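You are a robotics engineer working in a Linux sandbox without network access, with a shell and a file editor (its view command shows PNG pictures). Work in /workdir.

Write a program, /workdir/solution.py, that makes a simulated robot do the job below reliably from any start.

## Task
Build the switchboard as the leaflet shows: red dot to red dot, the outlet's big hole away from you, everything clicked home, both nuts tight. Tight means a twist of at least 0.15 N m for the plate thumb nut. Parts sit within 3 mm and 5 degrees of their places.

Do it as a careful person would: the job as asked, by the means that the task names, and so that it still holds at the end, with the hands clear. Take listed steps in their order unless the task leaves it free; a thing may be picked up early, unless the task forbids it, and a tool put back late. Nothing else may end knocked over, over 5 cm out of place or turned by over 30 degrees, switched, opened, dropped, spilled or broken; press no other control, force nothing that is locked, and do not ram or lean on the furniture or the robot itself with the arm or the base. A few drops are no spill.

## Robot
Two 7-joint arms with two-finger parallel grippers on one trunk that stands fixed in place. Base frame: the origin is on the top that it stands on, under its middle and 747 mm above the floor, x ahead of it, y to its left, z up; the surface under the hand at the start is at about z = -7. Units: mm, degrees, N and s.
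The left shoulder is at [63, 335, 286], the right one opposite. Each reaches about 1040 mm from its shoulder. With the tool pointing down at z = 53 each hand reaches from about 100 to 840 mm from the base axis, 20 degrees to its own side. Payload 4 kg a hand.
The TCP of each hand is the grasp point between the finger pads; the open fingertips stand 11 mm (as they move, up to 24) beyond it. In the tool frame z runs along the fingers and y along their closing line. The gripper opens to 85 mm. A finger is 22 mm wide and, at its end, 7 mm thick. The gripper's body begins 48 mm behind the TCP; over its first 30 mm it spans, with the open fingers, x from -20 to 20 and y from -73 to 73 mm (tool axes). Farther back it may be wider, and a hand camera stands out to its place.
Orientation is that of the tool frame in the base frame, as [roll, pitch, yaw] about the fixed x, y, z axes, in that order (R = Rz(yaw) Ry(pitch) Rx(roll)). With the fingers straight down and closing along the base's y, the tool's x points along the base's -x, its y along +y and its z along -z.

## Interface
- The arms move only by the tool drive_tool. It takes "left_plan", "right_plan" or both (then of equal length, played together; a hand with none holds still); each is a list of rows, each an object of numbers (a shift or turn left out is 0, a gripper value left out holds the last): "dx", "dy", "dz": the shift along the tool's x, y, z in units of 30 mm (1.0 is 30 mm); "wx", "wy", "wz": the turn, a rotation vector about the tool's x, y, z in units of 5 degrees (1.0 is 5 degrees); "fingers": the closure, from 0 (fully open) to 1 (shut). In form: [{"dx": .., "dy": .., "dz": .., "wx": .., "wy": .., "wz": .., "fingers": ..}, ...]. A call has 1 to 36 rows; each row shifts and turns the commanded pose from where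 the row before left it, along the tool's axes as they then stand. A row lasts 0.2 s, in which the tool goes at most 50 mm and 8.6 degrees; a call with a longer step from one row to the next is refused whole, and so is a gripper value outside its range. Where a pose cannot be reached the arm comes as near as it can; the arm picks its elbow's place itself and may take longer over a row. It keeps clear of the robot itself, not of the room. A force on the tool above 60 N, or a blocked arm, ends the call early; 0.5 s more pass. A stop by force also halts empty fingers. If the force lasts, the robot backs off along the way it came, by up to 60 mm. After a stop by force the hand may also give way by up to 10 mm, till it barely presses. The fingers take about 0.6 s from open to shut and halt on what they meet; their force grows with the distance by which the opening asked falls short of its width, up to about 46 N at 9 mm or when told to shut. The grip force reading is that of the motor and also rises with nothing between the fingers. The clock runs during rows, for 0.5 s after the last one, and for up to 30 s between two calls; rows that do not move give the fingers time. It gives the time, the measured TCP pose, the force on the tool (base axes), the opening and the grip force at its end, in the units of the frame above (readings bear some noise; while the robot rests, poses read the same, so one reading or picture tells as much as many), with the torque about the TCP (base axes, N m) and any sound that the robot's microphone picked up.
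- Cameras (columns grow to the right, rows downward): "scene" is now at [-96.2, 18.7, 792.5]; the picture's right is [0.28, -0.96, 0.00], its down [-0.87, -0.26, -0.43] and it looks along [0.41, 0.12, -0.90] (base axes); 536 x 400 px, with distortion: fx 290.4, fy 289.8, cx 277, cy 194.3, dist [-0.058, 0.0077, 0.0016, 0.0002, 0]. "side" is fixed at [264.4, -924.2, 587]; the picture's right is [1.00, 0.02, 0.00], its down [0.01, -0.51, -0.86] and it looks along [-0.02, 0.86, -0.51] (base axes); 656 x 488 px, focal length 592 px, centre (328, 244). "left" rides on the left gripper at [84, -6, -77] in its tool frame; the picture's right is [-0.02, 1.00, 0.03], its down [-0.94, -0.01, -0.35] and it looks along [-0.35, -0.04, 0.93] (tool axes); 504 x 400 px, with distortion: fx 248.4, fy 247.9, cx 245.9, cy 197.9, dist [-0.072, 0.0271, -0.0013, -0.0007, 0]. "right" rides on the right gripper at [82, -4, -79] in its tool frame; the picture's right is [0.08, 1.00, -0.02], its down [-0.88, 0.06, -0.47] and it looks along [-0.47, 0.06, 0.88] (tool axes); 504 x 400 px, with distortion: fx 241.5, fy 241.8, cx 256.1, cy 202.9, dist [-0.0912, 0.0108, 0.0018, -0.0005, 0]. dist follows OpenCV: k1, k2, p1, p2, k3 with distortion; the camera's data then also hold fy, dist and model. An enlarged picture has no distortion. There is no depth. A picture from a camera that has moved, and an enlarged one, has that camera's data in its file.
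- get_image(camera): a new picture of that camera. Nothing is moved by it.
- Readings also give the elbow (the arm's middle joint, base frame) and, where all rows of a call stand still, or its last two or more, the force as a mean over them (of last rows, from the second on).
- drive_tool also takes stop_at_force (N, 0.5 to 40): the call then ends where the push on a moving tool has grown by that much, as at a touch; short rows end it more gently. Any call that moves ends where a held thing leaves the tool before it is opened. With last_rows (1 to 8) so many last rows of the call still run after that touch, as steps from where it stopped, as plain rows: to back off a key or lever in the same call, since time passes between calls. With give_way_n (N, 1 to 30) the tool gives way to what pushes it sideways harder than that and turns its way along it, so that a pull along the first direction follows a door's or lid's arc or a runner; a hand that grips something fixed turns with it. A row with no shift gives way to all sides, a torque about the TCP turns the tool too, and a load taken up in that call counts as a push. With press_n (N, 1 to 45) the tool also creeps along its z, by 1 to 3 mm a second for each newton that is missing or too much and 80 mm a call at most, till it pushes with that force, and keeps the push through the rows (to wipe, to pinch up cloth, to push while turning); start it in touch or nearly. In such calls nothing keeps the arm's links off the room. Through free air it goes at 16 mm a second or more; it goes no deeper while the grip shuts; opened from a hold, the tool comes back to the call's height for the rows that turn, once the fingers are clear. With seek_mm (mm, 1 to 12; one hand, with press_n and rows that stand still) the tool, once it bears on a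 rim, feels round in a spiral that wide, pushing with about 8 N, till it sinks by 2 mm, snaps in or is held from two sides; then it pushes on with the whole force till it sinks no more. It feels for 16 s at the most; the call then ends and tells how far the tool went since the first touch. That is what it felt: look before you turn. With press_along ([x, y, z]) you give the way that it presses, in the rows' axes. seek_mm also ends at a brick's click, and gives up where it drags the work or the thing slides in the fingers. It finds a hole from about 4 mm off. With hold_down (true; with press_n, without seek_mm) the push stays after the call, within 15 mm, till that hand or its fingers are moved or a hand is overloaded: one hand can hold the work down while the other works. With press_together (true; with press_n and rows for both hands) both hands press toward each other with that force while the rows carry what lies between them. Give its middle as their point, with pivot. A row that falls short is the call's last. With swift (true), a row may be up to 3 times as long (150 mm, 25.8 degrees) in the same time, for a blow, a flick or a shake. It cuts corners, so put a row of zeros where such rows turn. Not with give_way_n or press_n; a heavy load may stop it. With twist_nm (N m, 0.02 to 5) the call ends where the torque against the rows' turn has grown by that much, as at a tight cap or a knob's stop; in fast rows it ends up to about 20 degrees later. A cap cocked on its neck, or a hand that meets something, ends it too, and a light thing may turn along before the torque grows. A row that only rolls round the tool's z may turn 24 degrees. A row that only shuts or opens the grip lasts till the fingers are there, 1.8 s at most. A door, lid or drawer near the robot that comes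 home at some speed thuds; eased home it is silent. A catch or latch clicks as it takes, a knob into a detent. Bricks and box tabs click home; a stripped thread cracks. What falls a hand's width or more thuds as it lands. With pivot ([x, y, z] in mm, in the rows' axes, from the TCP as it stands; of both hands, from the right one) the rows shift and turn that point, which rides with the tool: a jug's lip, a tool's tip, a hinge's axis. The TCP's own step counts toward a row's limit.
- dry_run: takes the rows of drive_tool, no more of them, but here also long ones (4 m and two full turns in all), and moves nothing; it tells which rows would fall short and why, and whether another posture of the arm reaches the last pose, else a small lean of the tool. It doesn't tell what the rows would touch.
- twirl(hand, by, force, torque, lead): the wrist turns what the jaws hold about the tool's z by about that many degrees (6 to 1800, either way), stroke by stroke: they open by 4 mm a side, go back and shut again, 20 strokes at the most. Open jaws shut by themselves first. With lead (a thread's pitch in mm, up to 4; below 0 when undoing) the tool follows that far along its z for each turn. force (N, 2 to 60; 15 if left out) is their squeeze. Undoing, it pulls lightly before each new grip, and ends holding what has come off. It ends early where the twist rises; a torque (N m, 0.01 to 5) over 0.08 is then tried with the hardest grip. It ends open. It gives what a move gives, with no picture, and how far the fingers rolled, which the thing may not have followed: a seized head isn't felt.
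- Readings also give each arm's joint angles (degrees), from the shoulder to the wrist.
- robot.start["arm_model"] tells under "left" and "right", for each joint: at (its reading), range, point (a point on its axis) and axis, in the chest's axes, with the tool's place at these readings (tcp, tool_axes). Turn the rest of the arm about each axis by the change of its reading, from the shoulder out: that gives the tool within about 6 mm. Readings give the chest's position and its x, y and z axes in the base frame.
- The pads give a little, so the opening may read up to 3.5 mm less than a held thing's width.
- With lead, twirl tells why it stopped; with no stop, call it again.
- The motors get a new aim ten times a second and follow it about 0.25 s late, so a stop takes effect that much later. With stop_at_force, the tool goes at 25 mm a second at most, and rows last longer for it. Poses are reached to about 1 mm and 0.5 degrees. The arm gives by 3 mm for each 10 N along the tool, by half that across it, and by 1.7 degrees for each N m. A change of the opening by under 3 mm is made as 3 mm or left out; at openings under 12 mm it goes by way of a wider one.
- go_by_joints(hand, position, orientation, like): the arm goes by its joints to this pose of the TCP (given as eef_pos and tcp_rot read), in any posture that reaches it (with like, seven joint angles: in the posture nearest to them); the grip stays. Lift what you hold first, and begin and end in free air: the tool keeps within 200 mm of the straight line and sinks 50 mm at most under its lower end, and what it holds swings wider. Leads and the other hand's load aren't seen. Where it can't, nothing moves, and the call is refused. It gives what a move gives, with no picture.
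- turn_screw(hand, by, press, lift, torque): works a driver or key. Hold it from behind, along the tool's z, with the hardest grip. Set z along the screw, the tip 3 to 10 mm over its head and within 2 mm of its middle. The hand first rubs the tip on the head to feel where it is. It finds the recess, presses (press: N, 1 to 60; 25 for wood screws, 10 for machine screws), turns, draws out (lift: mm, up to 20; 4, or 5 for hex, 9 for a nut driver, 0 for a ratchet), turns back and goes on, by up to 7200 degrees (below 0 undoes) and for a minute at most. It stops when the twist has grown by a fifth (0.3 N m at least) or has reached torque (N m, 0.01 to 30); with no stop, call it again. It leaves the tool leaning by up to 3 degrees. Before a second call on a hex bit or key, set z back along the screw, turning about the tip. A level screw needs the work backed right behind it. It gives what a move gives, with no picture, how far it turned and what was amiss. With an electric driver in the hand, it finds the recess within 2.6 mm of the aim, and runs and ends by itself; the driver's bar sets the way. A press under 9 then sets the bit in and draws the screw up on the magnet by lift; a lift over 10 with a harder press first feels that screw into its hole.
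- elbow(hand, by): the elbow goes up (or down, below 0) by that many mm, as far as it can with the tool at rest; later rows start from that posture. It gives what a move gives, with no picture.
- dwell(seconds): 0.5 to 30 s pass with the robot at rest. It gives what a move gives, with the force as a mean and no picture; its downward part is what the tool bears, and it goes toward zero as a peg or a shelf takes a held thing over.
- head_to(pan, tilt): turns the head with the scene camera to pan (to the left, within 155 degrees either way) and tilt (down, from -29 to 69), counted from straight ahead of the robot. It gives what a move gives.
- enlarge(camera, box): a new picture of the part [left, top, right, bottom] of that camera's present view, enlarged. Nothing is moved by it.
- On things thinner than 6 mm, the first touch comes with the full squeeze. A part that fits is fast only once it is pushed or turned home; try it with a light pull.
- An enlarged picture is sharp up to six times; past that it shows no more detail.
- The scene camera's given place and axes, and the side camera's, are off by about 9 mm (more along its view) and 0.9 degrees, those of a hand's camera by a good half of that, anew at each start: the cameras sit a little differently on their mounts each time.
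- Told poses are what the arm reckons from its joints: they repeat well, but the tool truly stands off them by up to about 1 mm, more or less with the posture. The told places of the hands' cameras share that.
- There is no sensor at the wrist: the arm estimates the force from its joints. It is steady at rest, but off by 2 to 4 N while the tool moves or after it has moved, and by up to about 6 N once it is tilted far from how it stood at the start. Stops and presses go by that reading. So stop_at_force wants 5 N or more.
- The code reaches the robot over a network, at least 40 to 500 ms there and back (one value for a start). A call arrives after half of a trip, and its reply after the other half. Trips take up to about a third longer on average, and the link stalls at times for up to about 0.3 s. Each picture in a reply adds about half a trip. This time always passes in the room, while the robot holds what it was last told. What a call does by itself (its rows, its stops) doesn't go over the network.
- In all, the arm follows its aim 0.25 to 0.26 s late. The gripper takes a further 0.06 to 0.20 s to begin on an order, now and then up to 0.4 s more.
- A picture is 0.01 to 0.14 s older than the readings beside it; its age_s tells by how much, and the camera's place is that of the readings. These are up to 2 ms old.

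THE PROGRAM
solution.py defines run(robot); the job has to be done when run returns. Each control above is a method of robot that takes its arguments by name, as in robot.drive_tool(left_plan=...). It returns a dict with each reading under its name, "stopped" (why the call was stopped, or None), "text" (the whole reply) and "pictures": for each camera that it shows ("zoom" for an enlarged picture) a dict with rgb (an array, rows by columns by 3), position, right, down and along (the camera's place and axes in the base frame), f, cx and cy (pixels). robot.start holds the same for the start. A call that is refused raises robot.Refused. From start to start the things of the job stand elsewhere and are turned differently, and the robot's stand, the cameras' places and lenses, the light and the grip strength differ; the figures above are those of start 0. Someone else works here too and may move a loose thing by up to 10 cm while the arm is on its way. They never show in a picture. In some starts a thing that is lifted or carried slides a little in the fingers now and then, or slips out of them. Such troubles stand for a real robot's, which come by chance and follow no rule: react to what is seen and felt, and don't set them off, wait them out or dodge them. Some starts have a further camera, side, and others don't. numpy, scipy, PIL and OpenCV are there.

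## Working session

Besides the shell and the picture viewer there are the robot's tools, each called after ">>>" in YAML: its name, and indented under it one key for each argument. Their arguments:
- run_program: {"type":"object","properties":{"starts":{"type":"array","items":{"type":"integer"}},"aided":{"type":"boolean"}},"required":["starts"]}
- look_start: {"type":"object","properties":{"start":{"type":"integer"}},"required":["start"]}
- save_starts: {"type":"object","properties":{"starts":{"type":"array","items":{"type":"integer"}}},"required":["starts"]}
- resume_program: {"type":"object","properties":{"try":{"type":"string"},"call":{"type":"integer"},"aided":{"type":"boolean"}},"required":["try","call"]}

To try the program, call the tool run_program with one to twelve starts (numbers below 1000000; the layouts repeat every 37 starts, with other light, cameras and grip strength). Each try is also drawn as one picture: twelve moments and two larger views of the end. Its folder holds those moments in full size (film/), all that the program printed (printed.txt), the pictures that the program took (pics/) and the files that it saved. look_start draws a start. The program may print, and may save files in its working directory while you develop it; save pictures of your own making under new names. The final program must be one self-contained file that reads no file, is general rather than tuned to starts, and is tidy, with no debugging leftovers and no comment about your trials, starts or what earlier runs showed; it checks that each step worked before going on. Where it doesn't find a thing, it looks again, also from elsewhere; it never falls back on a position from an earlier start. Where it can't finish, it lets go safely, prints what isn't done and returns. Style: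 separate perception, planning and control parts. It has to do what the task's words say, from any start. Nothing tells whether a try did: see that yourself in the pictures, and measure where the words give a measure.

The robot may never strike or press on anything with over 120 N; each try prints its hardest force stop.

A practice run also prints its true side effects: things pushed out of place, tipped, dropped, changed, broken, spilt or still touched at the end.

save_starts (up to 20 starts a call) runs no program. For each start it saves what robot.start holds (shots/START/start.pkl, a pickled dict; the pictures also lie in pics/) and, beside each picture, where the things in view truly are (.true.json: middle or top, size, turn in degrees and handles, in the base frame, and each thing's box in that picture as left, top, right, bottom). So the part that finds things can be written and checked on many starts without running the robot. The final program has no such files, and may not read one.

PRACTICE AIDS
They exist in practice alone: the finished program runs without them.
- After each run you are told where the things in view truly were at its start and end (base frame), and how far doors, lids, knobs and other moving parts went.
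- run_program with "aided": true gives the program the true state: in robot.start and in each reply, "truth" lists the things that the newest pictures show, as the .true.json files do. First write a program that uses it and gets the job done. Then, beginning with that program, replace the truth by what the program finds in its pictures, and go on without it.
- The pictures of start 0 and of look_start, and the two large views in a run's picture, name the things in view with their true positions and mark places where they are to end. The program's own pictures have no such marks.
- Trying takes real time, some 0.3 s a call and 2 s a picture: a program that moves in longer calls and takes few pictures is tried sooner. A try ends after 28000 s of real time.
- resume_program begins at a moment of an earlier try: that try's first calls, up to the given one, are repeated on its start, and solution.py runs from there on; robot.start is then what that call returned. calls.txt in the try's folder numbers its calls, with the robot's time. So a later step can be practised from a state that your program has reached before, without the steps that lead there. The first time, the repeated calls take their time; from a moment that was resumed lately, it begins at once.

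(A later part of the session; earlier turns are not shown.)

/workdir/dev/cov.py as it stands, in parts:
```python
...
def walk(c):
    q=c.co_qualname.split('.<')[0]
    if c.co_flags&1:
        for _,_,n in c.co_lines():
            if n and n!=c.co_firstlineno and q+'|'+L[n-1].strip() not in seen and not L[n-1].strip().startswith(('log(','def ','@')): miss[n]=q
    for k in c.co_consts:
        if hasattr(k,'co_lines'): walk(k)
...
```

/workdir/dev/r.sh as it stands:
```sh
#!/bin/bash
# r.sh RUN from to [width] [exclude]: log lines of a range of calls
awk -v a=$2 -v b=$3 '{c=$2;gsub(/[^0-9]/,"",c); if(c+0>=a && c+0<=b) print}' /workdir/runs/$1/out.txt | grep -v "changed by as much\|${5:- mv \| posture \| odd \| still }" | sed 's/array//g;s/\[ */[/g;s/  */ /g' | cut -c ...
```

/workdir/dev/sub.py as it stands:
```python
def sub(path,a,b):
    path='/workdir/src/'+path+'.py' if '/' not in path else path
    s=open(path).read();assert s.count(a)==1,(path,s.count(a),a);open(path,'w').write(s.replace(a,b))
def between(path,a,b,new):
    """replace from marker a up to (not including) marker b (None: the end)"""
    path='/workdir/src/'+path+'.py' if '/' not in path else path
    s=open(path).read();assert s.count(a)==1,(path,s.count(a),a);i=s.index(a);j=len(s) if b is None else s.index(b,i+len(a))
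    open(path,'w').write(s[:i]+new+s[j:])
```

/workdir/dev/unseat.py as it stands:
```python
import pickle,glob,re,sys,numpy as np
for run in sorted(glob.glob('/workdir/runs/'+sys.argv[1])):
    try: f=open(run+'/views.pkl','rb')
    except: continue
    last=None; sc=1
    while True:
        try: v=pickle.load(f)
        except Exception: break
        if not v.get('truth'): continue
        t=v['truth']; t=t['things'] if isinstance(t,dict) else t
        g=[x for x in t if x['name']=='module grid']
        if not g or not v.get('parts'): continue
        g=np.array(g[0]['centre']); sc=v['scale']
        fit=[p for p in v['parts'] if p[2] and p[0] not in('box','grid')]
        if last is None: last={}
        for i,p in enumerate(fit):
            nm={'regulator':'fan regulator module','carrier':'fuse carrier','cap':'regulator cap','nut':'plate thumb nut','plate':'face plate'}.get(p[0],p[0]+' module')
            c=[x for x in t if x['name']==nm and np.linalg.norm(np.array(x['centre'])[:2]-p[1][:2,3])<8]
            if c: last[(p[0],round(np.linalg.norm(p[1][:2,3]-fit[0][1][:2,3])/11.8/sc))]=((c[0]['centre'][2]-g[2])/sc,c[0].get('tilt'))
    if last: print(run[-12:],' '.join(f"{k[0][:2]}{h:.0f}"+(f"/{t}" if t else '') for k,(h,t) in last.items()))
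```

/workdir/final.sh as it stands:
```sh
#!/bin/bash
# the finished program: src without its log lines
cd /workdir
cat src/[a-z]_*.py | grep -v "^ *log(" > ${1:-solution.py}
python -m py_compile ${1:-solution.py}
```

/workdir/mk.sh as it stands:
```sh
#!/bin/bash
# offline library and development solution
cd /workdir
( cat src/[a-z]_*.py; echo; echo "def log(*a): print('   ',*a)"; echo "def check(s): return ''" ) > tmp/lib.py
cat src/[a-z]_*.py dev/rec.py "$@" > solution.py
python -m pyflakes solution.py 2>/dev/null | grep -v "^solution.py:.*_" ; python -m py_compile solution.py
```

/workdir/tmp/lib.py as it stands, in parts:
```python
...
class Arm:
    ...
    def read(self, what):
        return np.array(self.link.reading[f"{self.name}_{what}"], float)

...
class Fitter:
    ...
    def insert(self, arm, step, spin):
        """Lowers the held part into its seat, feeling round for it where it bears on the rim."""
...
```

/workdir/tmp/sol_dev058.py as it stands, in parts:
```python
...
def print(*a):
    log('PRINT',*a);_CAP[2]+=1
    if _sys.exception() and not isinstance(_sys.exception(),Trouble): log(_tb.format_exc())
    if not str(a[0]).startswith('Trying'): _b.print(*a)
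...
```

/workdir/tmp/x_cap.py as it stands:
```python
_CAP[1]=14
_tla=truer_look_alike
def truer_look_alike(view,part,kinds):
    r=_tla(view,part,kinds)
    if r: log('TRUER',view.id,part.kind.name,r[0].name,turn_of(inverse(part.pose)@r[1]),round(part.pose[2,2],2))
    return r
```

```bash
cd /workdir; dev/r.sh 068_start61 0 9999 150
```

```text
[1426 c807] WALL -5.500000000000005 822.3862941250401 [90, 90]
[1434 c816] align grid [0.4 -0.1 0.2] 0.02 0.96 902
[1434 c816] row switch [0.1 0.2] 0.2 [-0.2 -0. 0. ] m 0.26 s 0.98 T [-0.1 -0.3 0.1] tilt 0
[1434 c816] row bell push [0.1 0.3] 0.3 [0. 0.1 -0. ] m 0.45 s 0.84 T [-0.3 -0.8 0.3] tilt 1
[1434 c816] row regulator [0.1 0.3] 0.2 [0.1 0.1 0. ] m 0.36 s 1.00 T [0.3 -0.2 0.3] tilt 0
[1445 c825] align grid [-0.3 0. -0. ] 0.04 0.95 824
[1445 c825] row switch [0.1 0.6] 0.5 [0.1 0. 0. ] m 0.29 s 1.00 T [-0. -0.6 -0.6] tilt 1
[1445 c825] row switch [0. 0.] 0.0 [0. 0. -0.] m 0.29 s 1.00 T [-0.2 0. -0.1] tilt 0
[1445 c825] row switch [0. 0.] 0.0 [0. -0. 0.] m 0.28 s 1.00 T [0.6 -0.3 -0.1] tilt 0
[1445 c825] row switch [0. 0.] 0.0 [0. 0. 0.] m 0.30 s 1.00 T [0.3 -0.7 -0.1] tilt 0
[1457 c834] align grid [0.4 -0.4 -0.1] -0.07 0.8 1182
[1457 c834] row fuse [1.9 2.8] 2.1 [0.9 1.7 1.7] m 0.24 s 0.90 T [-0.4 0.1 0.3] tilt 3
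[1457 c834] ADVANCE fuse [338.6 357.1 53.3] rss 172 cpu 6
[1457 c834] move fuse left 6.6 final lean 21 w 42 62 togo 0.0
[1462 c838] confirm [0.8 0.1 -0. ] [-0. 0.1 0. ] m 0.10 s 0.99 T [0.4 0.1 0.3] tilt 3
[1470 c843] grip 0.4 [-0. 0. 0.1] [-3.3 -2.3 -0.6] 41.7
[1474 c845] pressed 22 [-0.8 -0.2 0.5]
[1478 c847] pressed 34 [-0.9 0.6 -1.4]
[1482 c849] pressed 45 [-0.8 0.4 -2.1]
[1496 c858] pushed [0.3 -0.2 0.3]
[1504 c866] align grid [-0.8 0.4 0.1] -0.02 0.83 491
[1504 c866] verify fuse 2.5 0.7 0.4 m 0.27 s 0.98 T [0.2 -0.9 0.5] tilt 0
[1504 c866] ACCEPT fuse
[1504 c866] row indicator [2.5 4.5] 2.4 [5.4 -1. 1.4] m 0.34 s 0.95 T [0.5 -1.3 0.5] tilt 4
[1504 c866] ADVANCE indicator [337.5 331.7 52.5] rss 185 cpu 8
[1504 c866] move indicator left 12.4 final lean 28 w 42 62 togo 0.0
[1512 c870] confirm [-0.1 2.2 0. ] [-0.3 0.9 -0.5] m 0.37 s 0.96 T [0.3 0.9 0.5] tilt 4
[1518 c873] grip 0.4 [-0.7 0.1 -0.2] [-1.6 2.2 -0.5] 42.1
[1522 c875] pressed 22 [-0.8 -0.3 1.5]
[1526 c877] pressed 34 [-1. -0.1 0.8]
[1530 c879] pressed 45 [-0.9 0.7 -2.2]
[1545 c889] pushed [0.1 0.2 0.2]
[1556 c898] align grid [-0. -0.3 0. ] 0.06 0.99 970
[1556 c898] verify indicator 2.5 1.4 1.3 m 0.47 s 0.97 T [1. -0.2 0.4] tilt 0
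[1556 c898] ACCEPT indicator
[1556 c898] row outlet [0.8 0.3] 0.2 [0.2 0. -0.1] m 0.41 s 1.00 T [0. -1.4 -0.2] tilt 0
[1556 c898] AGAIN
[1566 c907] align grid [0.1 0.4 0.1] -0.18 0.9 948
[1566 c907] row switch [0. 0.4] 0.3 [-0. 0. 0.] m 0.28 s 1.00 T [-0.1 -0.8 0.3] tilt 0
[1566 c907] row bell push [0.1 0.4] 0.4 [0.1 -0. 0. ] m 0.47 s 0.86 T [-0.5 -1.1 0.3] tilt 0
[1566 c907] row regulator [0.1 0.2] 0.1 [0.2 0.1 0. ] m 0.36 s 0.92 T [-0. -0.6 0.3] tilt 0
[1576 c916] align grid [-0.2 -0.2 0. ] 0.2 0.91 1145
[1576 c916] row switch [0. 0.5] 0.5 [0.1 0. 0. ] m 0.27 s 1.00 T [-0.2 -0. -0.5] tilt 1
[1576 c916] row switch [0. -0.1] -0.1 [-0. -0. 0.] m 0.29 s 0.98 T [-0.3 -0.4 -0.1] tilt 0
[1576 c916] row switch [0.1 0. ] -0.0 [-0.1 -0. -0. ] m 0.30 s 0.97 T [-0.6 -0.8 0. ] tilt 0
[1576 c916] row switch [0.1 0.1] 0.1 [-0.1 -0. -0. ] m 0.32 s 0.90 T [0.1 -0.1 0.1] tilt 0
[1588 c925] align grid [0.1 -0.2 -0.3] -0.05 0.92 1476
[1588 c925] row fuse [0.1 -0.1] -0.2 [0.2 0. 0. ] m 0.14 s 0.91 T [-0.3 -0.6 -0.1] tilt 0
[1588 c925] row indicator [0.1 -0.1] -0.2 [0.2 -0. 0. ] m 0.34 s 0.83 T [0.5 0. -0.2] tilt 0
[1588 c925] row outlet [0.1 0.3] 0.1 [0.3 -0.1 -0. ] m 0.40 s 1.00 T [0.1 -0.5 -0.4] tilt 0
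```

```bash
cd /workdir; ./mk.sh tmp/x_cap.py; cp -r src tmp/src_069; cat > dev/sum.sh <<'EOF'
#!/bin/bash
# sum.sh NNN: troubles, force stops and row checks of each try
cd /workdir/runs
for r in $1_*; do echo "== $r $(tail -1 $r/out.txt | cut -c1-40) row max $(grep ' row ' $r/out.txt | grep -v stopped | sed 's/\[ */[/g;s/  */ /g' | sed 's/.*row [a-z ]*\[[^ ]* \([^] ]*\) *\].*s \([01]\.[0-9]*\).*/\1 \2/' | awk 'BEGIN{m=-9;s=9}{if($1>m)m=$1;if($2<s)s=$2}END{print m, "min support", s}')"
grep -E "PRINT|passed its limit|leant|blocked|Traceback|Error| pushed|dragged|TRUER|REFUSED|thud" $r/out.txt | grep -v "is built" | sed 's/\[ */[/g;s/  */ /g;s/PRINT Trying again://' | cut -c1-${2:-130} | head -${3:-12}; done
EOF
chmod +x dev/sum.sh; dev/sum.sh 058
```

```text
== 058_start57 [2097 c955] END rss 278 cpu 123 row max -9 min support 9
[1299 c694]  the bell push slipped in the left hand.
== 058_start59 [2712 c1085] END rss 300 cpu 140 row max [1843 min support 9
[856 c403] pushed [1.8 0.8 0.9]
[2240 c949]  the nut slipped in the left hand.
[2335 c991]  the nut slipped in the right hand.
== 058_start60 [2284 c1077] END rss 291 cpu 220 row max [1269 min support 9
[1139 c685] dragged [-48.2 280.5 43.4] [-80.2 280.5 43.4] [-80.3 281.1 37.3] 15
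[1140 c686]  no hand can take the switch as it lies.
[1225 c719] dragged [-49.1 275.7 43.7] [-81.1 275.7 43.7] [-80.9 276. 25.4] 30
[1226 c720]  no hand can take the switch as it lies.
== 058_start61 [2146 c1010] END rss 290 cpu 143 row max -9 min support 9
[876 c484] .. stopped in row 1 (right hand): the force on the tool passed its limit at 182 N (the readings are from after the stop
[876 c484]  the switch slipped in the right hand.
[1064 c587]  the fingers didn't get the switch.
== 058_start62 [2485 c1037] END rss 316 cpu 126 row max -9 min support 9
[722 c373]  the fingers didn't get the indicator.
[1851 c936]  the nut slipped in the right hand.
== 058_start97 [2584 c1020] END rss 295 cpu 182 row max [2307 min support 9
[1251 c587]  the switch isn't where it was.
```

>>> run_program:
  starts: [58,63,64,65,66,98,99,100]
  aided: true

```text
start 58: the program ran to its end; ended at 2331 s after 1103 calls; force stops 0; side effects: none; picture: runs/069_start58/film.png
truly, at the start (base frame, mm): module grid middle [430.0, 251.0, 1.0], turned -107.0 degrees; face plate middle [423.0, -280.0, 4.0], turned -97.0 degrees; fuse module middle [271.0, -237.0, 1.0], turned -141.0 degrees; indicator module middle [362.0, 533.0, 1.0], turned -6.0 degrees; outlet module middle [75.0, 220.0, 5.0], turned 54.0 degrees; switch module middle [390.0, -41.0, 1.0], turned 41.0 degrees; switch module middle [168.0, 120.0, 1.0], turned 177.0 degrees; switch module middle [324.0, -143.0, 1.0], turned -167.0 degrees; switch module middle [515.0, 256.0, 1.0], turned 13.0 degrees; switch module middle [250.0, -419.0, 1.0], turned 125.0 degrees; bell push module middle [213.0, 434.0, 1.0], turned 105.0 degrees; fan regulator module middle [91.0, -16.0, 10.0], turned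 -77.0 degrees; fuse carrier middle [81.0, 64.0, -3.0], turned -80.0 degrees; regulator cap middle [497.0, 56.0, -2.0], turned 77.0 degrees; plate thumb nut middle [125.0, -285.0, -2.0], turned -27.0 degrees; plate thumb nut middle [220.0, 352.0, -2.0], turned 40.0 degrees
truly, at the end (base frame, mm): module grid middle [292.0, 87.0, 38.0], turned -91.0 degrees; face plate middle [292.0, 87.0, 46.0], turned 89.0 degrees; fuse module middle [295.0, 211.0, 44.0], turned -91.0 degrees; indicator module middle [294.0, 189.0, 43.0], turned -91.0 degrees; outlet module middle [294.0, 155.0, 41.0], turned -91.0 degrees; switch module middle [292.0, 98.0, 44.0], turned -91.0 degrees; switch module middle [293.0, 121.0, 44.0], turned -91.0 degrees; switch module middle [292.0, 75.0, 44.0], turned -91.0 degrees; switch module middle [291.0, 53.0, 44.0], turned -91.0 degrees; switch module middle [291.0, 30.0, 44.0], turned -91.0 degrees; bell push module middle [290.0, 7.0, 44.0], turned -91.0 degrees; fan regulator module middle [290.0, -27.0, 47.0], turned -91.0 degrees; fuse carrier middle [295.0, 211.0, 67.0], turned 89.0 degrees; regulator cap middle [290.0, -27.0, 64.0], turned 65.0 degrees; plate thumb nut middle [288.0, -75.0, 58.0], turned -3.0 degrees; plate thumb nut middle [295.0, 250.0, 58.0], turned 103.0 degrees
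The switchboard is built.

start 63: the program ran to its end; ended at 2151 s after 963 calls; force stops 0; side effects: none; picture: runs/069_start63/film.png
truly, at the start (base frame, mm): module grid middle [503.0, 395.0, 7.0], turned -88.0 degrees; face plate middle [459.0, -28.0, 7.0], turned -97.0 degrees; fuse module middle [95.0, -204.0, 5.0], turned -56.0 degrees; indicator module middle [270.0, -307.0, 5.0], turned -115.0 degrees; outlet module middle [353.0, 460.0, 8.0], turned -22.0 degrees; switch module middle [177.0, 533.0, 5.0], turned 87.0 degrees; switch module middle [196.0, 448.0, 5.0], turned -169.0 degrees; switch module middle [357.0, 542.0, 5.0], turned -167.0 degrees; switch module middle [307.0, 635.0, 5.0], turned -67.0 degrees; switch module middle [236.0, -153.0, 5.0], turned -124.0 degrees; bell push module middle [305.0, 717.0, 5.0], turned -163.0 degrees; fan regulator module middle [324.0, -184.0, 14.0], turned 166.0 degrees; fuse carrier middle [412.0, 173.0, 0.0], turned -10.0 degrees; regulator cap middle [238.0, -41.0, 1.0], turned -178.0 degrees; plate thumb nut middle [395.0, -332.0, 1.0], turned -98.0 degrees; plate thumb nut middle [257.0, 291.0, 1.0], turned -174.0 degrees
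truly, at the end (base frame, mm): module grid middle [335.0, 197.0, 45.0], turned -97.0 degrees; face plate middle [335.0, 198.0, 54.0], turned -97.0 degrees; fuse module middle [351.0, 333.0, 51.0], turned 83.0 degrees; indicator module middle [348.0, 308.0, 50.0], turned 83.0 degrees; outlet module middle [344.0, 271.0, 49.0], turned -97.0 degrees; switch module middle [328.0, 136.0, 51.0], turned -97.0 degrees; switch module middle [340.0, 234.0, 51.0], turned -97.0 degrees; switch module middle [336.0, 210.0, 51.0], turned -98.0 degrees; switch module middle [331.0, 160.0, 51.0], turned -97.0 degrees; switch module middle [334.0, 185.0, 51.0], turned -97.0 degrees; bell push module middle [325.0, 111.0, 52.0], turned -97.0 degrees; fan regulator module middle [320.0, 74.0, 54.0], turned -97.0 degrees; fuse carrier middle [351.0, 333.0, 76.0], turned 83.0 degrees; regulator cap middle [320.0, 74.0, 73.0], turned -151.0 degrees; plate thumb nut middle [313.0, 22.0, 66.0], turned 158.0 degrees; plate thumb nut middle [355.0, 374.0, 66.0], turned -17.0 degrees
The switchboard is built.

start 64: the program ran to its end; ended at 2680 s after 1194 calls; force stops 1, the hardest at 60 N; side effects: none; picture: runs/069_start64/film.png
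truly, at the start (base frame, mm): module grid middle [444.0, 300.0, 13.0], turned -98.0 degrees; face plate middle [448.0, -115.0, 13.0], turned -73.0 degrees; fuse module middle [294.0, -298.0, 10.0], turned 80.0 degrees; indicator module middle [537.0, -154.0, 10.0], turned -93.0 degrees; outlet module middle [336.0, 345.0, 13.0], turned 89.0 degrees; switch module middle [245.0, 365.0, 10.0], turned 153.0 degrees; switch module middle [311.0, -396.0, 10.0], turned 46.0 degrees; switch module middle [152.0, 306.0, 10.0], turned -124.0 degrees; switch module middle [95.0, 425.0, 10.0], turned 79.0 degrees; switch module middle [526.0, 108.0, 10.0], turned 91.0 degrees; bell push module middle [158.0, 171.0, 10.0], turned 85.0 degrees; fan regulator module middle [274.0, -152.0, 18.0], turned -24.0 degrees; fuse carrier middle [367.0, -293.0, 6.0], turned -94.0 degrees; regulator cap middle [290.0, 425.0, 6.0], turned -160.0 degrees; plate thumb nut middle [609.0, -163.0, 6.0], turned 14.0 degrees; plate thumb nut middle [258.0, 574.0, 6.0], turned -99.0 degrees
truly, at the end (base frame, mm): module grid middle [304.0, 82.0, 47.0], turned -85.0 degrees; face plate middle [304.0, 82.0, 54.0], turned -85.0 degrees; fuse module middle [293.0, 205.0, 52.0], turned 95.0 degrees; indicator module middle [295.0, 183.0, 51.0], turned -85.0 degrees; outlet module middle [298.0, 149.0, 50.0], turned -85.0 degrees; switch module middle [305.0, 71.0, 52.0], turned -85.0 degrees; switch module middle [307.0, 48.0, 52.0], turned -85.0 degrees; switch module middle [303.0, 93.0, 52.0], turned -84.0 degrees; switch module middle [310.0, 26.0, 52.0], turned -85.0 degrees; switch module middle [301.0, 115.0, 52.0], turned -85.0 degrees; bell push module middle [312.0, 4.0, 52.0],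 turned -85.0 degrees; fan regulator module middle [314.0, -30.0, 55.0], turned -85.0 degrees; fuse carrier middle [293.0, 205.0, 74.0], turned -85.0 degrees; regulator cap middle [314.0, -30.0, 72.0], turned 102.0 degrees; plate thumb nut middle [319.0, -77.0, 66.0], turned 15.0 degrees; plate thumb nut middle [288.0, 242.0, 66.0], turned 65.0 degrees
The switchboard is built.

start 65: the program ran to its end; ended at 2089 s after 939 calls; force stops 0; side effects: none; picture: runs/069_start65/film.png
truly, at the start (base frame, mm): module grid middle [425.0, 320.0, 12.0], turned 98.0 degrees; face plate middle [421.0, -92.0, 11.0], turned 83.0 degrees; fuse module middle [204.0, 559.0, 11.0], turned 158.0 degrees; indicator module middle [340.0, 340.0, 11.0], turned 97.0 degrees; outlet module middle [284.0, 432.0, 15.0], turned -98.0 degrees; switch module middle [282.0, 328.0, 11.0], turned 10.0 degrees; switch module middle [116.0, 145.0, 11.0], turned 87.0 degrees; switch module middle [104.0, 422.0, 11.0], turned -162.0 degrees; switch module middle [503.0, -100.0, 11.0], turned -67.0 degrees; switch module middle [142.0, -217.0, 11.0], turned 41.0 degrees; bell push module middle [186.0, -411.0, 11.0], turned 58.0 degrees; fan regulator module middle [306.0, -226.0, 20.0], turned 20.0 degrees; fuse carrier middle [593.0, -239.0, 7.0], turned -92.0 degrees; regulator cap middle [228.0, -473.0, 8.0], turned -3.0 degrees; plate thumb nut middle [342.0, -425.0, 8.0], turned -58.0 degrees; plate thumb nut middle [172.0, 316.0, 8.0], turned -101.0 degrees
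truly, at the end (base frame, mm): module grid middle [284.0, 46.0, 50.0], turned -86.0 degrees; face plate middle [285.0, 46.0, 58.0], turned 94.0 degrees; fuse module middle [275.0, 177.0, 56.0], turned -86.0 degrees; indicator module middle [277.0, 153.0, 55.0], turned 94.0 degrees; outlet module middle [279.0, 117.0, 53.0], turned -86.0 degrees; switch module middle [289.0, -14.0, 56.0], turned -86.0 degrees; switch module middle [282.0, 82.0, 56.0], turned -86.0 degrees; switch module middle [287.0, 10.0, 56.0], turned -86.0 degrees; switch module middle [284.0, 58.0, 56.0], turned -86.0 degrees; switch module middle [285.0, 34.0, 56.0], turned -86.0 degrees; bell push module middle [290.0, -38.0, 56.0], turned -86.0 degrees; fan regulator module middle [293.0, -73.0, 59.0], turned 94.0 degrees; fuse carrier middle [276.0, 177.0, 80.0], turned -86.0 degrees; regulator cap middle [293.0, -73.0, 77.0], turned -34.0 degrees; plate thumb nut middle [295.0, -125.0, 71.0], turned 132.0 degrees; plate thumb nut middle [273.0, 215.0, 71.0], turned 68.0 degrees
The switchboard is built.

start 66: the program ran to its end; ended at 2482 s after 970 calls; force stops 0; side effects: none; picture: runs/069_start66/film.png
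truly, at the start (base frame, mm): module grid middle [387.0, 357.0, 11.0], turned -86.0 degrees; face plate middle [448.0, -76.0, 11.0], turned -81.0 degrees; fuse module middle [245.0, -332.0, 8.0], turned 78.0 degrees; indicator module middle [281.0, 593.0, 8.0], turned -123.0 degrees; outlet module middle [295.0, 468.0, 12.0], turned 145.0 degrees; switch module middle [530.0, 438.0, 8.0], turned -156.0 degrees; switch module middle [317.0, -412.0, 8.0], turned 88.0 degrees; switch module middle [213.0, 473.0, 8.0], turned -2.0 degrees; switch module middle [186.0, 577.0, 8.0], turned -169.0 degrees; switch module middle [180.0, -302.0, 8.0], turned -37.0 degrees; bell push module middle [461.0, 328.0, 8.0], turned -140.0 degrees; fan regulator module middle [374.0, -144.0, 17.0], turned 167.0 degrees; fuse carrier middle [454.0, 144.0, 4.0], turned -164.0 degrees; regulator cap middle [149.0, 38.0, 5.0], turned -170.0 degrees; plate thumb nut middle [72.0, 249.0, 5.0], turned -16.0 degrees; plate thumb nut middle [167.0, -205.0, 5.0], turned 135.0 degrees
truly, at the end (base frame, mm): module grid middle [284.0, 113.0, 45.0], turned -83.0 degrees; face plate middle [284.0, 113.0, 52.0], turned -83.0 degrees; fuse module middle [270.0, 234.0, 50.0], turned 97.0 degrees; indicator module middle [273.0, 212.0, 49.0], turned -83.0 degrees; outlet module middle [277.0, 179.0, 48.0], turned -83.0 degrees; switch module middle [281.0, 146.0, 50.0], turned -83.0 degrees; switch module middle [289.0, 80.0, 50.0], turned -83.0 degrees; switch module middle [291.0, 58.0, 50.0], turned -84.0 degrees; switch module middle [286.0, 102.0, 50.0], turned -83.0 degrees; switch module middle [283.0, 124.0, 50.0], turned -83.0 degrees; bell push module middle [294.0, 36.0, 50.0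], turned -83.0 degrees; fan regulator module middle [298.0, 3.0, 53.0], turned 97.0 degrees; fuse carrier middle [270.0, 234.0, 72.0], turned -83.0 degrees; regulator cap middle [298.0, 3.0, 69.0], turned -165.0 degrees; plate thumb nut middle [265.0, 271.0, 63.0], turned -100.0 degrees; plate thumb nut middle [302.0, -44.0, 63.0], turned 11.0 degrees
The switchboard is built.

start 98: the program ran to its end; ended at 2111 s after 981 calls; force stops 0; side effects: none; picture: runs/069_start98/film.png
truly, at the start (base frame, mm): module grid middle [463.0, 13.0, 7.0], turned -110.0 degrees; face plate middle [552.0, 425.0, 3.0], turned -99.0 degrees; fuse module middle [88.0, 145.0, 5.0], turned 27.0 degrees; indicator module middle [235.0, 358.0, 5.0], turned -99.0 degrees; outlet module middle [442.0, 375.0, 9.0], turned -20.0 degrees; switch module middle [460.0, 670.0, 5.0], turned -134.0 degrees; switch module middle [405.0, 790.0, 5.0], turned -70.0 degrees; switch module middle [277.0, -167.0, 5.0], turned -172.0 degrees; switch module middle [349.0, -41.0, 5.0], turned -123.0 degrees; switch module middle [447.0, 229.0, 5.0], turned -114.0 degrees; bell push module middle [394.0, 519.0, 5.0], turned -163.0 degrees; fan regulator module middle [83.0, -34.0, 14.0], turned -94.0 degrees; fuse carrier middle [216.0, -37.0, 1.0], turned -139.0 degrees; regulator cap middle [167.0, 206.0, 2.0], turned 170.0 degrees; plate thumb nut middle [202.0, -85.0, 2.0], turned 148.0 degrees; plate thumb nut middle [411.0, 570.0, 2.0], turned -14.0 degrees
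truly, at the end (base frame, mm): module grid middle [329.0, 224.0, 45.0], turned -95.0 degrees; face plate middle [329.0, 224.0, 54.0], turned -95.0 degrees; fuse module middle [342.0, 357.0, 51.0], turned -96.0 degrees; indicator module middle [340.0, 333.0, 50.0], turned 85.0 degrees; outlet module middle [336.0, 297.0, 49.0], turned -95.0 degrees; switch module middle [326.0, 187.0, 51.0], turned -95.0 degrees; switch module middle [324.0, 163.0, 51.0], turned -95.0 degrees; switch module middle [328.0, 211.0, 51.0], turned -95.0 degrees; switch module middle [330.0, 236.0, 52.0], turned -96.0 degrees; switch module middle [333.0, 260.0, 51.0], turned -95.0 degrees; bell push module middle [321.0, 138.0, 51.0], turned -95.0 degrees; fan regulator module middle [318.0, 102.0, 54.0], turned -95.0 degrees; fuse carrier middle [342.0, 357.0, 76.0], turned 85.0 degrees; regulator cap middle [318.0, 102.0, 73.0], turned 123.0 degrees; plate thumb nut middle [312.0, 50.0, 66.0], turned 144.0 degrees; plate thumb nut middle [344.0, 398.0, 66.0], turned -65.0 degrees
The switchboard is built.

start 99: the program ran to its end; ended at 2503 s after 1024 calls; force stops 0; side effects: none; picture: runs/069_start99/film.png
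truly, at the start (base frame, mm): module grid middle [463.0, 240.0, 7.0], turned -74.0 degrees; face plate middle [432.0, -159.0, 7.0], turned -96.0 degrees; fuse module middle [73.0, -193.0, 5.0], turned -78.0 degrees; indicator module middle [316.0, -276.0, 5.0], turned 132.0 degrees; outlet module middle [284.0, 322.0, 8.0], turned -10.0 degrees; switch module middle [522.0, -40.0, 5.0], turned -124.0 degrees; switch module middle [363.0, 311.0, 5.0], turned -15.0 degrees; switch module middle [170.0, 378.0, 5.0], turned -123.0 degrees; switch module middle [218.0, 195.0, 5.0], turned -15.0 degrees; switch module middle [247.0, -255.0, 5.0], turned 62.0 degrees; bell push module middle [212.0, 0.0, 5.0], turned -66.0 degrees; fan regulator module middle [211.0, -375.0, 14.0], turned -164.0 degrees; fuse carrier middle [348.0, -398.0, 0.0], turned -43.0 degrees; regulator cap middle [129.0, 14.0, 1.0], turned -71.0 degrees; plate thumb nut middle [321.0, 416.0, 1.0], turned -168.0 degrees; plate thumb nut middle [232.0, 69.0, 1.0], turned 70.0 degrees
truly, at the end (base frame, mm): module grid middle [308.0, 36.0, 45.0], turned -89.0 degrees; face plate middle [308.0, 36.0, 53.0], turned -90.0 degrees; fuse module middle [307.0, 170.0, 50.0], turned -89.0 degrees; indicator module middle [307.0, 146.0, 49.0], turned 91.0 degrees; outlet module middle [307.0, 109.0, 48.0], turned -89.0 degrees; switch module middle [308.0, 49.0, 50.0], turned -89.0 degrees; switch module middle [309.0, 0.0, 50.0], turned -89.0 degrees; switch module middle [309.0, -24.0, 50.0], turned -89.0 degrees; switch module middle [308.0, 73.0, 50.0], turned -89.0 degrees; switch module middle [308.0, 24.0, 50.0], turned -89.0 degrees; bell push module middle [309.0, -48.0, 50.0], turned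 -89.0 degrees; fan regulator module middle [309.0, -85.0, 53.0], turned -89.0 degrees; fuse carrier middle [307.0, 170.0, 75.0], turned -90.0 degrees; regulator cap middle [309.0, -85.0, 72.0], turned -68.0 degrees; plate thumb nut middle [310.0, -137.0, 65.0], turned 10.0 degrees; plate thumb nut middle [306.0, 210.0, 65.0], turned 151.0 degrees
The switchboard is built.

start 100: the program ran to its end; ended at 2168 s after 1017 calls; force stops 0; side effects: none; picture: runs/069_start100/film.png
truly, at the start (base frame, mm): module grid middle [503.0, 395.0, 7.0], turned -88.0 degrees; face plate middle [459.0, -28.0, 7.0], turned -97.0 degrees; fuse module middle [95.0, -204.0, 5.0], turned -56.0 degrees; indicator module middle [270.0, -307.0, 5.0], turned -115.0 degrees; outlet module middle [353.0, 460.0, 8.0], turned -22.0 degrees; switch module middle [177.0, 533.0, 5.0], turned 87.0 degrees; switch module middle [196.0, 448.0, 5.0], turned -169.0 degrees; switch module middle [357.0, 542.0, 5.0], turned -167.0 degrees; switch module middle [307.0, 635.0, 5.0], turned -67.0 degrees; switch module middle [236.0, -153.0, 5.0], turned -124.0 degrees; bell push module middle [305.0, 717.0, 5.0], turned -163.0 degrees; fan regulator module middle [324.0, -184.0, 14.0], turned 166.0 degrees; fuse carrier middle [412.0, 173.0, 0.0], turned -10.0 degrees; regulator cap middle [238.0, -41.0, 1.0], turned -178.0 degrees; plate thumb nut middle [395.0, -332.0, 1.0], turned -98.0 degrees; plate thumb nut middle [257.0, 291.0, 1.0], turned -174.0 degrees
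truly, at the end (base frame, mm): module grid middle [334.0, 197.0, 45.0], turned -97.0 degrees; face plate middle [334.0, 198.0, 54.0], turned -97.0 degrees; fuse module middle [350.0, 333.0, 51.0], turned 83.0 degrees; indicator module middle [347.0, 308.0, 50.0], turned -97.0 degrees; outlet module middle [342.0, 271.0, 49.0], turned -97.0 degrees; switch module middle [330.0, 161.0, 51.0], turned -97.0 degrees; switch module middle [338.0, 234.0, 51.0], turned -97.0 degrees; switch module middle [336.0, 210.0, 51.0], turned -97.0 degrees; switch module middle [327.0, 136.0, 52.0], turned -97.0 degrees; switch module middle [333.0, 185.0, 51.0], turned -97.0 degrees; bell push module middle [324.0, 111.0, 51.0], turned -97.0 degrees; fan regulator module middle [319.0, 74.0, 54.0], turned -97.0 degrees; fuse carrier middle [350.0, 333.0, 76.0], turned 83.0 degrees; regulator cap middle [319.0, 74.0, 73.0], turned -151.0 degrees; plate thumb nut middle [313.0, 22.0, 66.0], turned 163.0 degrees; plate thumb nut middle [355.0, 374.0, 66.0], turned -5.0 degrees
The switchboard is built.
```

```bash
cd /workdir; dev/sum.sh 069; python dev/unseat.py '069*'; python dev/unseat2.py '069*'
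```

```text
== 069_start100 [2168 c1017] END rss 289 cpu 106 row max 0.8 min support 0.83
[568 c319]  the fuse slipped in the left hand.
[809 c452]  the fingers didn't get the outlet.
== 069_start58 [2331 c1103] END rss 294 cpu 120 row max [2089 min support 0.87
[798 c446] pushed [0.3 1.3 0.4]
[1585 c863]  the plate slipped in the left hand.
== 069_start63 [2151 c963] END rss 300 cpu 102 row max 0.6 min support 0.82
== 069_start64 [2680 c1194] END rss 321 cpu 126 row max [2393 min support 0.82
[791 c414] .. heard: pop stopped in row 7 (right hand): the force on the tool passed its limit at 60 N (the readings are from afte
[806 c423] pushed [0.2 0.3 0.5]
[924 c482]  the switch isn't where it was.
[1563 c813] pushed [0.9 0.7 0.1]
[1652 c854] pushed [0.1 -0.2 0.6]
[1707 c879]  the plate slipped in the left hand.
[1772 c913]  the fingers met something beside the plate.
[1932 c1002]  the cap slipped in the left hand.
== 069_start65 [2089 c939] END rss 304 cpu 102 row max 0.7 min support 0.81
== 069_start66 [2482 c970] END rss 294 cpu 105 row max 0.4 min support 0.88
== 069_start98 [2111 c981] END rss 291 cpu 102 row max 1. min support 0.80
== 069_start99 [2503 c1024] END rss 312 cpu 104 row max 0.7 min support 0.81
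[1349 c669]  the switch slipped in the left hand.
069_start100 fu6 in5 ou4 sw6 sw6 sw6 sw6 sw7 be6 re9 pl9 ca27 ca30 nu20
/069_start58 fu6 in5/1 ou3 sw6 sw6/1 sw6 sw6 sw6 be6/1 re9 pl8 ca27 ca30 nu21
/069_start63 fu6 in5 ou4 sw6 sw6 sw6 sw6 sw6 be7 re9 pl9 ca27 ca30 nu20
/069_start64 fu6/1 in5/2 ou3 sw5 sw5 sw5/1 sw5/1 sw5/1 be5 re8 in5/2 ou3 sw5 be5 re8 ou3 sw5 sw5 sw5 sw5 sw5/1 be5 re8 fu5 in4 pl7 ca26 ca29 nu20
/069_start65 fu6 in5 ou3 sw6 sw6 sw6 sw6 sw6 be6 re9 pl8 ca27 ca30 nu21
/069_start66 fu5 in4 ou3 sw5 sw5 sw5 sw5 sw5 be5 re9 pl7 ca26 ca29 nu19
/069_start98 fu6/1 in5 ou4 sw6 sw7 sw6 sw6 sw6 be6 re9 pl9 ca27 ca30/1 nu20
/069_start99 fu5 in4 ou3 sw5 sw5 sw5 sw5/1 sw5 be5 re8 pl8 ca26 ca29 nu20
/069_start64 ('indicator', 2) ref 52.0 [(398, 51.0, 1), (428, 52.0, 2)]
/069_start64 ('indicator', 0) ref 52.0 [(794, 52.0, 2)]
/069_start65 ('fuse', 0) ref 56.0 [(352, 56.0, 2), (389, 56.0, 1), (859, 56.0, 0)]
```

```bash
cd /workdir; dev/r.sh 069_start64 395 432 170 "XXXX" | head -50; echo ...; dev/r.sh 069_start64 770 935 150 | head -90
```

```text
[759 c396] mv right travel 9 [334.9 343.4 93.4] err [-0.7 -0.6 -3.5] 0.42 [68 62 9 44 -14 65 29]
[760 c398] confirm [-0.1 -0.1 0. ] [0.2 0. -0. ] m 0.81 s 1.00 T [-0.2 -0.3 0.6] tilt 0
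[762 c399] mv right trim 1 [335.2 343.6 68.4] err [-0.5 -0.3 -1.5] 0.17 [69 63 9 46 -14 60 29]
[763 c400] mv right trim 1 [335.3 343.5 69.8] err [-0.4 -0.4 -0.1] 0.17 [69 62 9 46 -14 60 29]
[767 c402] grip -0.1 [0.8 0.2 0.1] [2. 0.4 0.7] 36.2
[770 c404] mv right rise 1 [335.2 343.5 66.7] err [-0.6 -0.4 -0.2] 0.19 [68 63 8 46 -13 60 29]
[777 c406] mv right travel 28 [295.7 150.2 116.8] err [-0.6 -0.2 0.1] 0.29 [90 55 50 72 -32 78 -126]
[779 c408] load [-0.5 -0.1 -0.4] [-0. 0.6 -0. ] m 0.07 s 0.95 T [-0. 0. 1.1] tilt 0
[779 c409] align grid [-0.6 0.9 0.1] -0.14 0.85 302
[783 c411] mv right trim 1 [297.1 149.9 96.2] err [-0.1 -0.3 0.7] 0.34 [78 50 23 73 -13 69 -140]
[783 c411] trimmed [-0.1 -0.3 19. ] [-0.2 0.2 -0.2]
[787 c412] felt [-0.5 0.3 1.9] [0.8 -1.5 6.4] [-0. 0.1 0. ]
[789 c413] .. heard: snap
[791 c414] .. heard: pop stopped in row 7 (right hand): the force on the tool passed its limit at 60 N (the readings are from after the stop); the commanded pose is now t
[791 c414] pressed 22 [-1. -0.6 5.2]
[795 c416] mv right rise 1 [297.5 149.9 133.1] err [0.9 -1.3 -4.3] 0.11 [78 47 24 70 -12 73 -140]
[799 c419] mv right travel 6 [297. 149.7 107.5] err [-0.4 0.2 0.1] 0.28 [75 42 21 84 -17 55 -134]
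[800 c420] mv right trim 1 [297.1 149.8 95.2] err [-0.3 0.3 -0.2] 0.34 [75 43 21 85 -18 54 -134]
[804 c422] .. heard: snap
[806 c423] pushed [0.2 0.3 0.5]
[808 c424] mv right rise 1 [297.4 150.2 141. ] err [-0.2 0.4 -1.9] 0.10 [76 40 22 82 -16 60 -135]
[813 c427] mv right travel 11 [310.4 200.3 283.1] err [-0.2 0.5 -1.8] 0.28 [79 28 17 76 0 59 -106]
[817 c430] mv right travel 11 [206.1 115. 183.3] err [0.4 -0.1 -1.6] 0.37 [80 20 16 110 -21 36 -131]
[817 c431] align grid [-0.6 -0.4 -0.2] -0.07 0.73 791
[817 c431] verify outlet 2.5 0.1 0.6 m 0.31 s 1.00 T [0. 0. -0.4] tilt 0
[817 c431] ACCEPT outlet
[817 c431] ADVANCE switch [526.4 107.3 9.6] rss 288 cpu 62
[817 c431] move switch right 10.5 [468. -406. 14.] lean 21 w 38 58 togo 0.0
...
[1492 c777] align grid [-0.1 -0.3 0.1] 0.22 0.91 1144
[1492 c777] row switch [0. -0.] -0.0 [0. -0. -0.] m 0.21 s 1.00 T [-0.7 0.2 -0.6] tilt 0
[1492 c777] row switch [0. 0.] -0.0 [-0. -0. -0.] m 0.20 s 0.98 T [-0.5 -0.1 -0.5] tilt 0
[1492 c777] row switch [0.1 0.2] 0.2 [0.1 -0. -0. ] m 0.24 s 1.00 T [-0.3 -0.4 -0.4] tilt 0
[1492 c777] row switch [0.1 0.2] 0.2 [-0. 0. 0.] m 0.23 s 1.00 T [-0. 0.2 -0.3] tilt 1
[1504 c786] align grid [0.1 -0.1 0.2] 0.03 0.84 1214
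[1504 c786] row fuse [0.2 1.4] 1.2 [0.6 0. 0. ] m 0.18 s 0.94 T [-0.7 -0.5 0.1] tilt 1
[1504 c786] ADVANCE fuse [292.3 204.5 53.1] rss 296 cpu 92
[1517 c789] move fuse right 7.2 final lean 11 w 38 58 togo 0.0
[1527 c794] confirm [0.4 -0.1 0. ] [0.2 0. 0.2] m 0.18 s 1.00 T [-0.3 -0.6 0.1] tilt 1
[1535 c798] grip -0.1 [-0.6 -0.1 0.2] [0.8 -0.2 -0.2] 35.7
[1539 c800] pressed 22 [-1. 0.2 0.4]
[1543 c802] pressed 34 [-1.6 0.7 -0.6]
[1548 c804] pressed 45 [-1.6 1. -2.7]
[1563 c813] pushed [0.9 0.7 0.1]
[1591 c825] align grid [-1.9 -0.5 -0.3] -0.0 0.91 608
[1591 c825] verify fuse 2.5 0.5 0.1 m 0.27 s 1.00 T [-0.3 0.6 -0.5] tilt 0
[1591 c825] ACCEPT fuse
[1591 c825] row indicator [3.1 4.3] 2.4 [5.2 0.9 0.8] m 0.33 s 0.92 T [1. -1.6 1. ] tilt 2
[1591 c825] ADVANCE indicator [295. 182.4 53. ] rss 296 cpu 93
[1601 c828] move indicator right 14.1 final lean 22 w 38 58 togo 0.0
[1615 c834] confirm [-2.1 2.2 0. ] [3.7 5.7 -1.1] m 0.26 s 0.90 T [-1.1 0.7 1. ] tilt 2
[1622 c838] grip 0.2 [0. 0.5 -0.9] [1.8 0.5 -0.8] 36.1
[1627 c840] pressed 22 [-1.1 -1. 1.9]
[1631 c842] pressed 34 [-1.5 -0.8 1. ]
[1635 c844] pressed 45 [-1.4 -0.6 0.3]
[1652 c854] pushed [0.1 -0.2 0.6]
[1688 c868] align grid [-0.1 -0.6 0.2] 0.09 0.98 1046
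[1688 c868] verify indicator 2.5 2.9 1.0 m 0.51 s 0.87 T [0.1 1.4 -0.1] tilt 0
[1688 c868] ACCEPT indicator
[1688 c868] row outlet [2.4 0.5] 0.5 [0.1 -0.1 -0.1] m 0.39 s 1.00 T [1.9 -1.4 -0.1] tilt 0
[1688 c868] ADVANCE plate [447.2 -114.9 12.6] rss 296 cpu 94
[1688 c868] move plate left 2.4 final lean 0 w 57 77 togo 0.0
[1695 c872] confirm [0.2 0.2 -0. ] [0. -0. 0.1] m 0.52 s 0.97 T [-0.7 0.4 -0.4] tilt 0
[1702 c875] grip 0.1 [0.6 -0.1 0.1] [0.4 1. 0.6] 36.3
[1707 c879] .. stopped in row 10 (left hand): the held thing left the tool; the commanded pose is now the measured one
[1707 c879] PRINT Trying again: the plate slipped in the left hand.
[1759 c906] note plate [379.2 -9.5 10. ] 13 m 0.35 s 0.89 T [0.2 -0.5 0. ] tilt 13
[1759 c906] ADVANCE plate [379.2 -9.5 10. ] rss 296 cpu 98
[1759 c906] move plate right 11.3 [156. 74. -1.3] lean 13 w 9 29 togo 0.0
[1766 c910] confirm [-0.1 -0.2 0. ] [-0.4 8.4 0.1] m 0.26 s 0.97 T [0.1 -0.7 0. ] tilt 13
[1772 c913] PRINT Trying again: the fingers met something beside the plate.
```

```bash
cd /workdir; dev/r.sh 069_start58 420 456 150 | head -30; grep -l "pop" runs/*/out.txt; diff -rq src tmp/src_069 && echo same
```

```text
[762 c424] load [0.1 -0. 0.1] [-0. 0.1 -0. ] m -0.03 s 0.97 T [0.3 0.3 0.8] tilt 0
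[762 c425] align grid [0.7 0.3 -0. ] -0.01 0.88 384
[767 c429] trimmed [0.4 0.4 19. ] [0.1 -0.1 0.1]
[771 c430] felt [-0.6 -0.1 1.8] [-0.7 0.9 -0.1] [-0.2 -0. -0.1]
[775 c432] pressed 22 [-0.8 -0. 1.7]
[779 c434] pressed 34 [-0.9 -0. 1.6]
[783 c436] pressed 45 [-1.6 0.2 -2.8]
[796 c445] .. heard: snap
[798 c446] pushed [0.3 1.3 0.4]
[807 c454] align grid [-0.4 -0. -0.2] -0.02 0.96 932
[807 c454] verify outlet 2.5 0.2 0.3 m 0.21 s 1.00 T [0.4 0.2 0.8] tilt 0
[807 c454] ACCEPT outlet
[807 c454] ADVANCE switch [168.8 119.6 1.6] rss 294 cpu 70
[807 c454] move switch right 27.6 [155.8 123.1 1.8] lean 0 w 39 59 togo 1.0
runs/069_start64/out.txt
same
```

```bash
cd /workdir; cat > /tmp/e.py <<'EOF'
import sys; sys.path.insert(0,'/workdir/dev')
from sub import sub
sub('p_arm','''"""The robot, its latest readings, and a count of the snaps that it has heard."""''','''"""The robot, its latest readings, and a count of the catches heard to snap in, less those that popped out."""''')
sub('p_arm','''        self.snaps += any(sound in str(reply.get("heard")) for sound in ("snap", "click"))
''','''        heard = str(reply.get("heard"))
        self.snaps += heard.count("snap") + heard.count("click") - heard.count("pop")
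''')
sub('r_handle','''            if arm.link.snaps == snaps:
''','''            if arm.link.snaps <= snaps:
''')
EOF
python /tmp/e.py; for r in runs/069_* runs/058_*; do echo -n "$(grep -o 'heard: [a-z, ]*' $r/out.txt | grep -o 'snap' | wc -l) "; done; echo; grep -n "snaps" src/*.py; ./final.sh tmp/final_try.py; wc -l tmp/final_try.py; awk 'length>120' tmp/final_try.py; python -m pyflakes tmp/final_try.py; grep -n "#" tmp/final_try.py | grep -v "=====" ; sed -n 1,40p tmp/final_try.py
```

```text
12 12 12 13 12 12 12 12 12 12 12 12 12 12 
src/p_arm.py:11:        self.robot, self.reading, self.snaps = robot, dict(robot.start), 0
src/p_arm.py:20:        self.snaps += heard.count("snap") + heard.count("click") - heard.count("pop")
src/r_handle.py:12:        self.snaps_before_step, self.accepted = crew.link.snaps, set()
src/r_handle.py:163:        snaps = arm.link.snaps
src/r_handle.py:169:            self.click_home(arm, step, snaps)
src/r_handle.py:210:    def click_home(self, arm, step, snaps):
src/r_handle.py:211:        """Presses a part till it snaps, first in the grip, then with shut fingers."""
src/r_handle.py:213:            if arm.link.snaps <= snaps:
src/r_handle.py:217:        if arm.link.snaps > snaps and self.height(part, step) < 4:
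src/r_handle.py:222:            has_snapped = arm.link.snaps > self.snaps_before_step or step in self.accepted
src/r_handle.py:286:        self.snaps_before_step = self.crew.link.snaps
2764 tmp/final_try.py
30:# Pictures that make no sense can also upset the numerics.
35:# Geometry helpers. A pose is a 4 x 4 matrix.
125:# Shapes
237:# The leaflet: the modules from the red dot on, with their places in pitches, and all steps in their order.
370:# Perception
905:# Logarithmic ranges: brightness against the table's and blueness, first on upright faces, which mirror
906:# the table, then on level ones, which in shadow look like upright ones; last the greenness.
1365:# Planning
1614:# The leans about the fingers' closing line at which a part may be taken, with their costs.
1617:STEEP = 0.75  # the most that the closing line may slope, as a sine
1703:            tip[0] += 2.5 * kind.in_row  # keeps the pads off the module that was fitted before
1743:# A final move fits the part. With a relay, which is the other hand's move, the place is where the hands meet.
1817:                    more += 0.1 * np.maximum(-40 - ends[:, 6], 0)  # leaves the wrist room to screw
1919:# Control
2411:    # Shifts along and across the row, and turns, that are tried when a part doesn't enter its seat.
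2721:# The job
"""Builds the modular switchboard with two arms.

Layout of this file: geometry helpers, the shapes of the parts, perception,
planning, control, and last the job itself. Units are mm, degrees and N.
"""
import collections
import contextlib
import functools
import itertools

import cv2
import numpy as np
from scipy import ndimage
from scipy.optimize import least_squares
from scipy.spatial import ConvexHull, KDTree
from scipy.spatial.transform import Rotation

HANDS = ("left", "right")
UP = np.array([0.0, 0.0, 1.0])


class Trouble(Exception):
    """A step didn't work."""


class NoView(Trouble):
    """No camera can be brought to see a place."""


# Pictures that make no sense can also upset the numerics.
SETBACKS = (Trouble, ValueError, cv2.error)


# =============================================================================
# Geometry helpers. A pose is a 4 x 4 matrix.
# =============================================================================

def shift(x=0.0, y=0.0, z=0.0):
    pose = np.eye(4)
    pose[:3, 3] = x, y, z
python3.13: No module named pyflakes
```

```bash
cd /workdir; cat > dev/unused.py <<'EOF'
import ast,sys,collections
t=ast.parse(open(sys.argv[1]).read())
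use=collections.Counter()
for n in ast.walk(t):
    if isinstance(n,ast.Name) and isinstance(n.ctx,ast.Load): use[n.id]+=1
    if isinstance(n,ast.Attribute) and isinstance(n.ctx,ast.Load): use[n.attr]+=1
for n in ast.walk(t):
    if isinstance(n,(ast.FunctionDef,ast.ClassDef)) and not use[n.name] and not n.name.startswith('__'): print('def',n.name,n.lineno)
    if isinstance(n,ast.Attribute) and isinstance(n.ctx,ast.Store) and not use[n.attr]: print('attr',n.attr,n.lineno)
    if isinstance(n,(ast.Import,ast.ImportFrom)):
        for a in n.names:
            if not use[a.asname or a.name]: print('import',a.name)
    if isinstance(n,ast.FunctionDef):
        loads={x.id for x in ast.walk(n) if isinstance(x,ast.Name) and isinstance(x.ctx,ast.Load)}
        for x in ast.walk(n):
            if isinstance(x,ast.Name) and isinstance(x.ctx,ast.Store) and x.id not in loads and x.id!='_': print('local',x.id,x.lineno)
        for a in n.args.args:
            if a.arg not in loads and a.arg!='self': print('arg',n.name,a.arg)
for n in t.body:
    if isinstance(n,ast.Assign):
        for x in ast.walk(n):
            if isinstance(x,ast.Name) and isinstance(x.ctx,ast.Store) and not use[x.id]: print('const',x.id)
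import builtins
defined={x.id for x in ast.walk(t) if isinstance(x,ast.Name) and isinstance(x.ctx,ast.Store)}|{n.name for n in ast.walk(t) if isinstance(n,(ast.FunctionDef,ast.ClassDef))}|{a.arg for a in ast.walk(t) if isinstance(a,ast.arg)}|{a.asname or a.name for n in ast.walk(t) if isinstance(n,(ast.Import,ast.ImportFrom)) for a in n.names}|{n.name for n in ast.walk(t) if isinstance(n,ast.ExceptHandler)}|set(dir(builtins))
print('undefined',{x.id for x in ast.walk(t) if isinstance(x,ast.Name)}-defined)
EOF
python dev/unused.py tmp/final_try.py; grep -n "open(\|truth\|pickle\|imwrite\|print(" tmp/final_try.py; dev/r.sh 069_start100 440 475 150 | head -14; dev/r.sh 069_start64 905 960 150 | head -24
```

```text
def run 2749
undefined set()
741:        self.top = self.footprint(self.points()[largest_piece(self.bare)][::7])
763:    def footprint(cls, points):
810:            free &= ~self.footprint(part.corners)
832:            explained |= self.footprint(corners)
846:        area = self.grown(self.footprint(points), 6)
1232:            self.free &= ~Plan.footprint(part.corners)
2734:            print(f"Trying again: {trouble}.")
2763:        print(f"Stopped: {trouble}.")
2764:    print("Not done: " + ", ".join(step.name for step in to_do) if to_do else "The switchboard is built.")
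[796 c443] move outlet left 5.6 final lean 11 w 42 62 togo 0.0
[801 c447] confirm [-0.2 0.1 -0. ] [-0. -0. 0.1] m 0.82 s 0.91 T [0.4 -0.4 0.5] tilt 0
[807 c451] grip -8.1 [0.2 -0.4 0.8] [1. 0.3 0.4] 0.0
[809 c452] PRINT Trying again: the fingers didn't get the outlet.
[835 c474] note outlet [419.6 483.6 8.1] 0 m 0.79 s 0.95 T [0.6 -0.4 0.1] tilt 0
[835 c474] ADVANCE outlet [419.6 483.6 8.1] rss 272 cpu 70
[835 c474] move outlet left 4.4 final lean 11 w 42 62 togo 0.0
[1759 c906] note plate [379.2 -9.5 10. ] 13 m 0.35 s 0.89 T [0.2 -0.5 0. ] tilt 13
[1759 c906] ADVANCE plate [379.2 -9.5 10. ] rss 296 cpu 98
[1759 c906] move plate right 11.3 [156. 74. -1.3] lean 13 w 9 29 togo 0.0
[1766 c910] confirm [-0.1 -0.2 0. ] [-0.4 8.4 0.1] m 0.26 s 0.97 T [0.1 -0.7 0. ] tilt 13
[1772 c913] PRINT Trying again: the fingers met something beside the plate.
[1833 c943] note plate [379.2 -9.5 10.1] 13 m 0.35 s 0.91 T [0.2 -0.5 0.1] tilt 13
[1833 c943] ADVANCE plate [379.2 -9.5 10.1] rss 296 cpu 104
[1833 c943] move plate left 11.2 [348. -190. -1.3] lean 13 w 9 29 togo 0.0
[1842 c947] confirm [-0.1 -0. 0. ] [0. -0. 0.] m 0.36 s 0.82 T [0.2 -0.5 0.1] tilt 13
[1848 c950] grip -0.1 [0.3 0. 0.3] [0.6 -0.7 2.7] 37.1
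[1859 c956] laid [0.7 -0.4 2.7] [-1.7 -1. 2.8]
[1862 c958] ADVANCE plate [348. -190. 2.6] rss 296 cpu 105
[1862 c958] move plate left 3.7 final lean 0 w 57 77 togo 0.0
```

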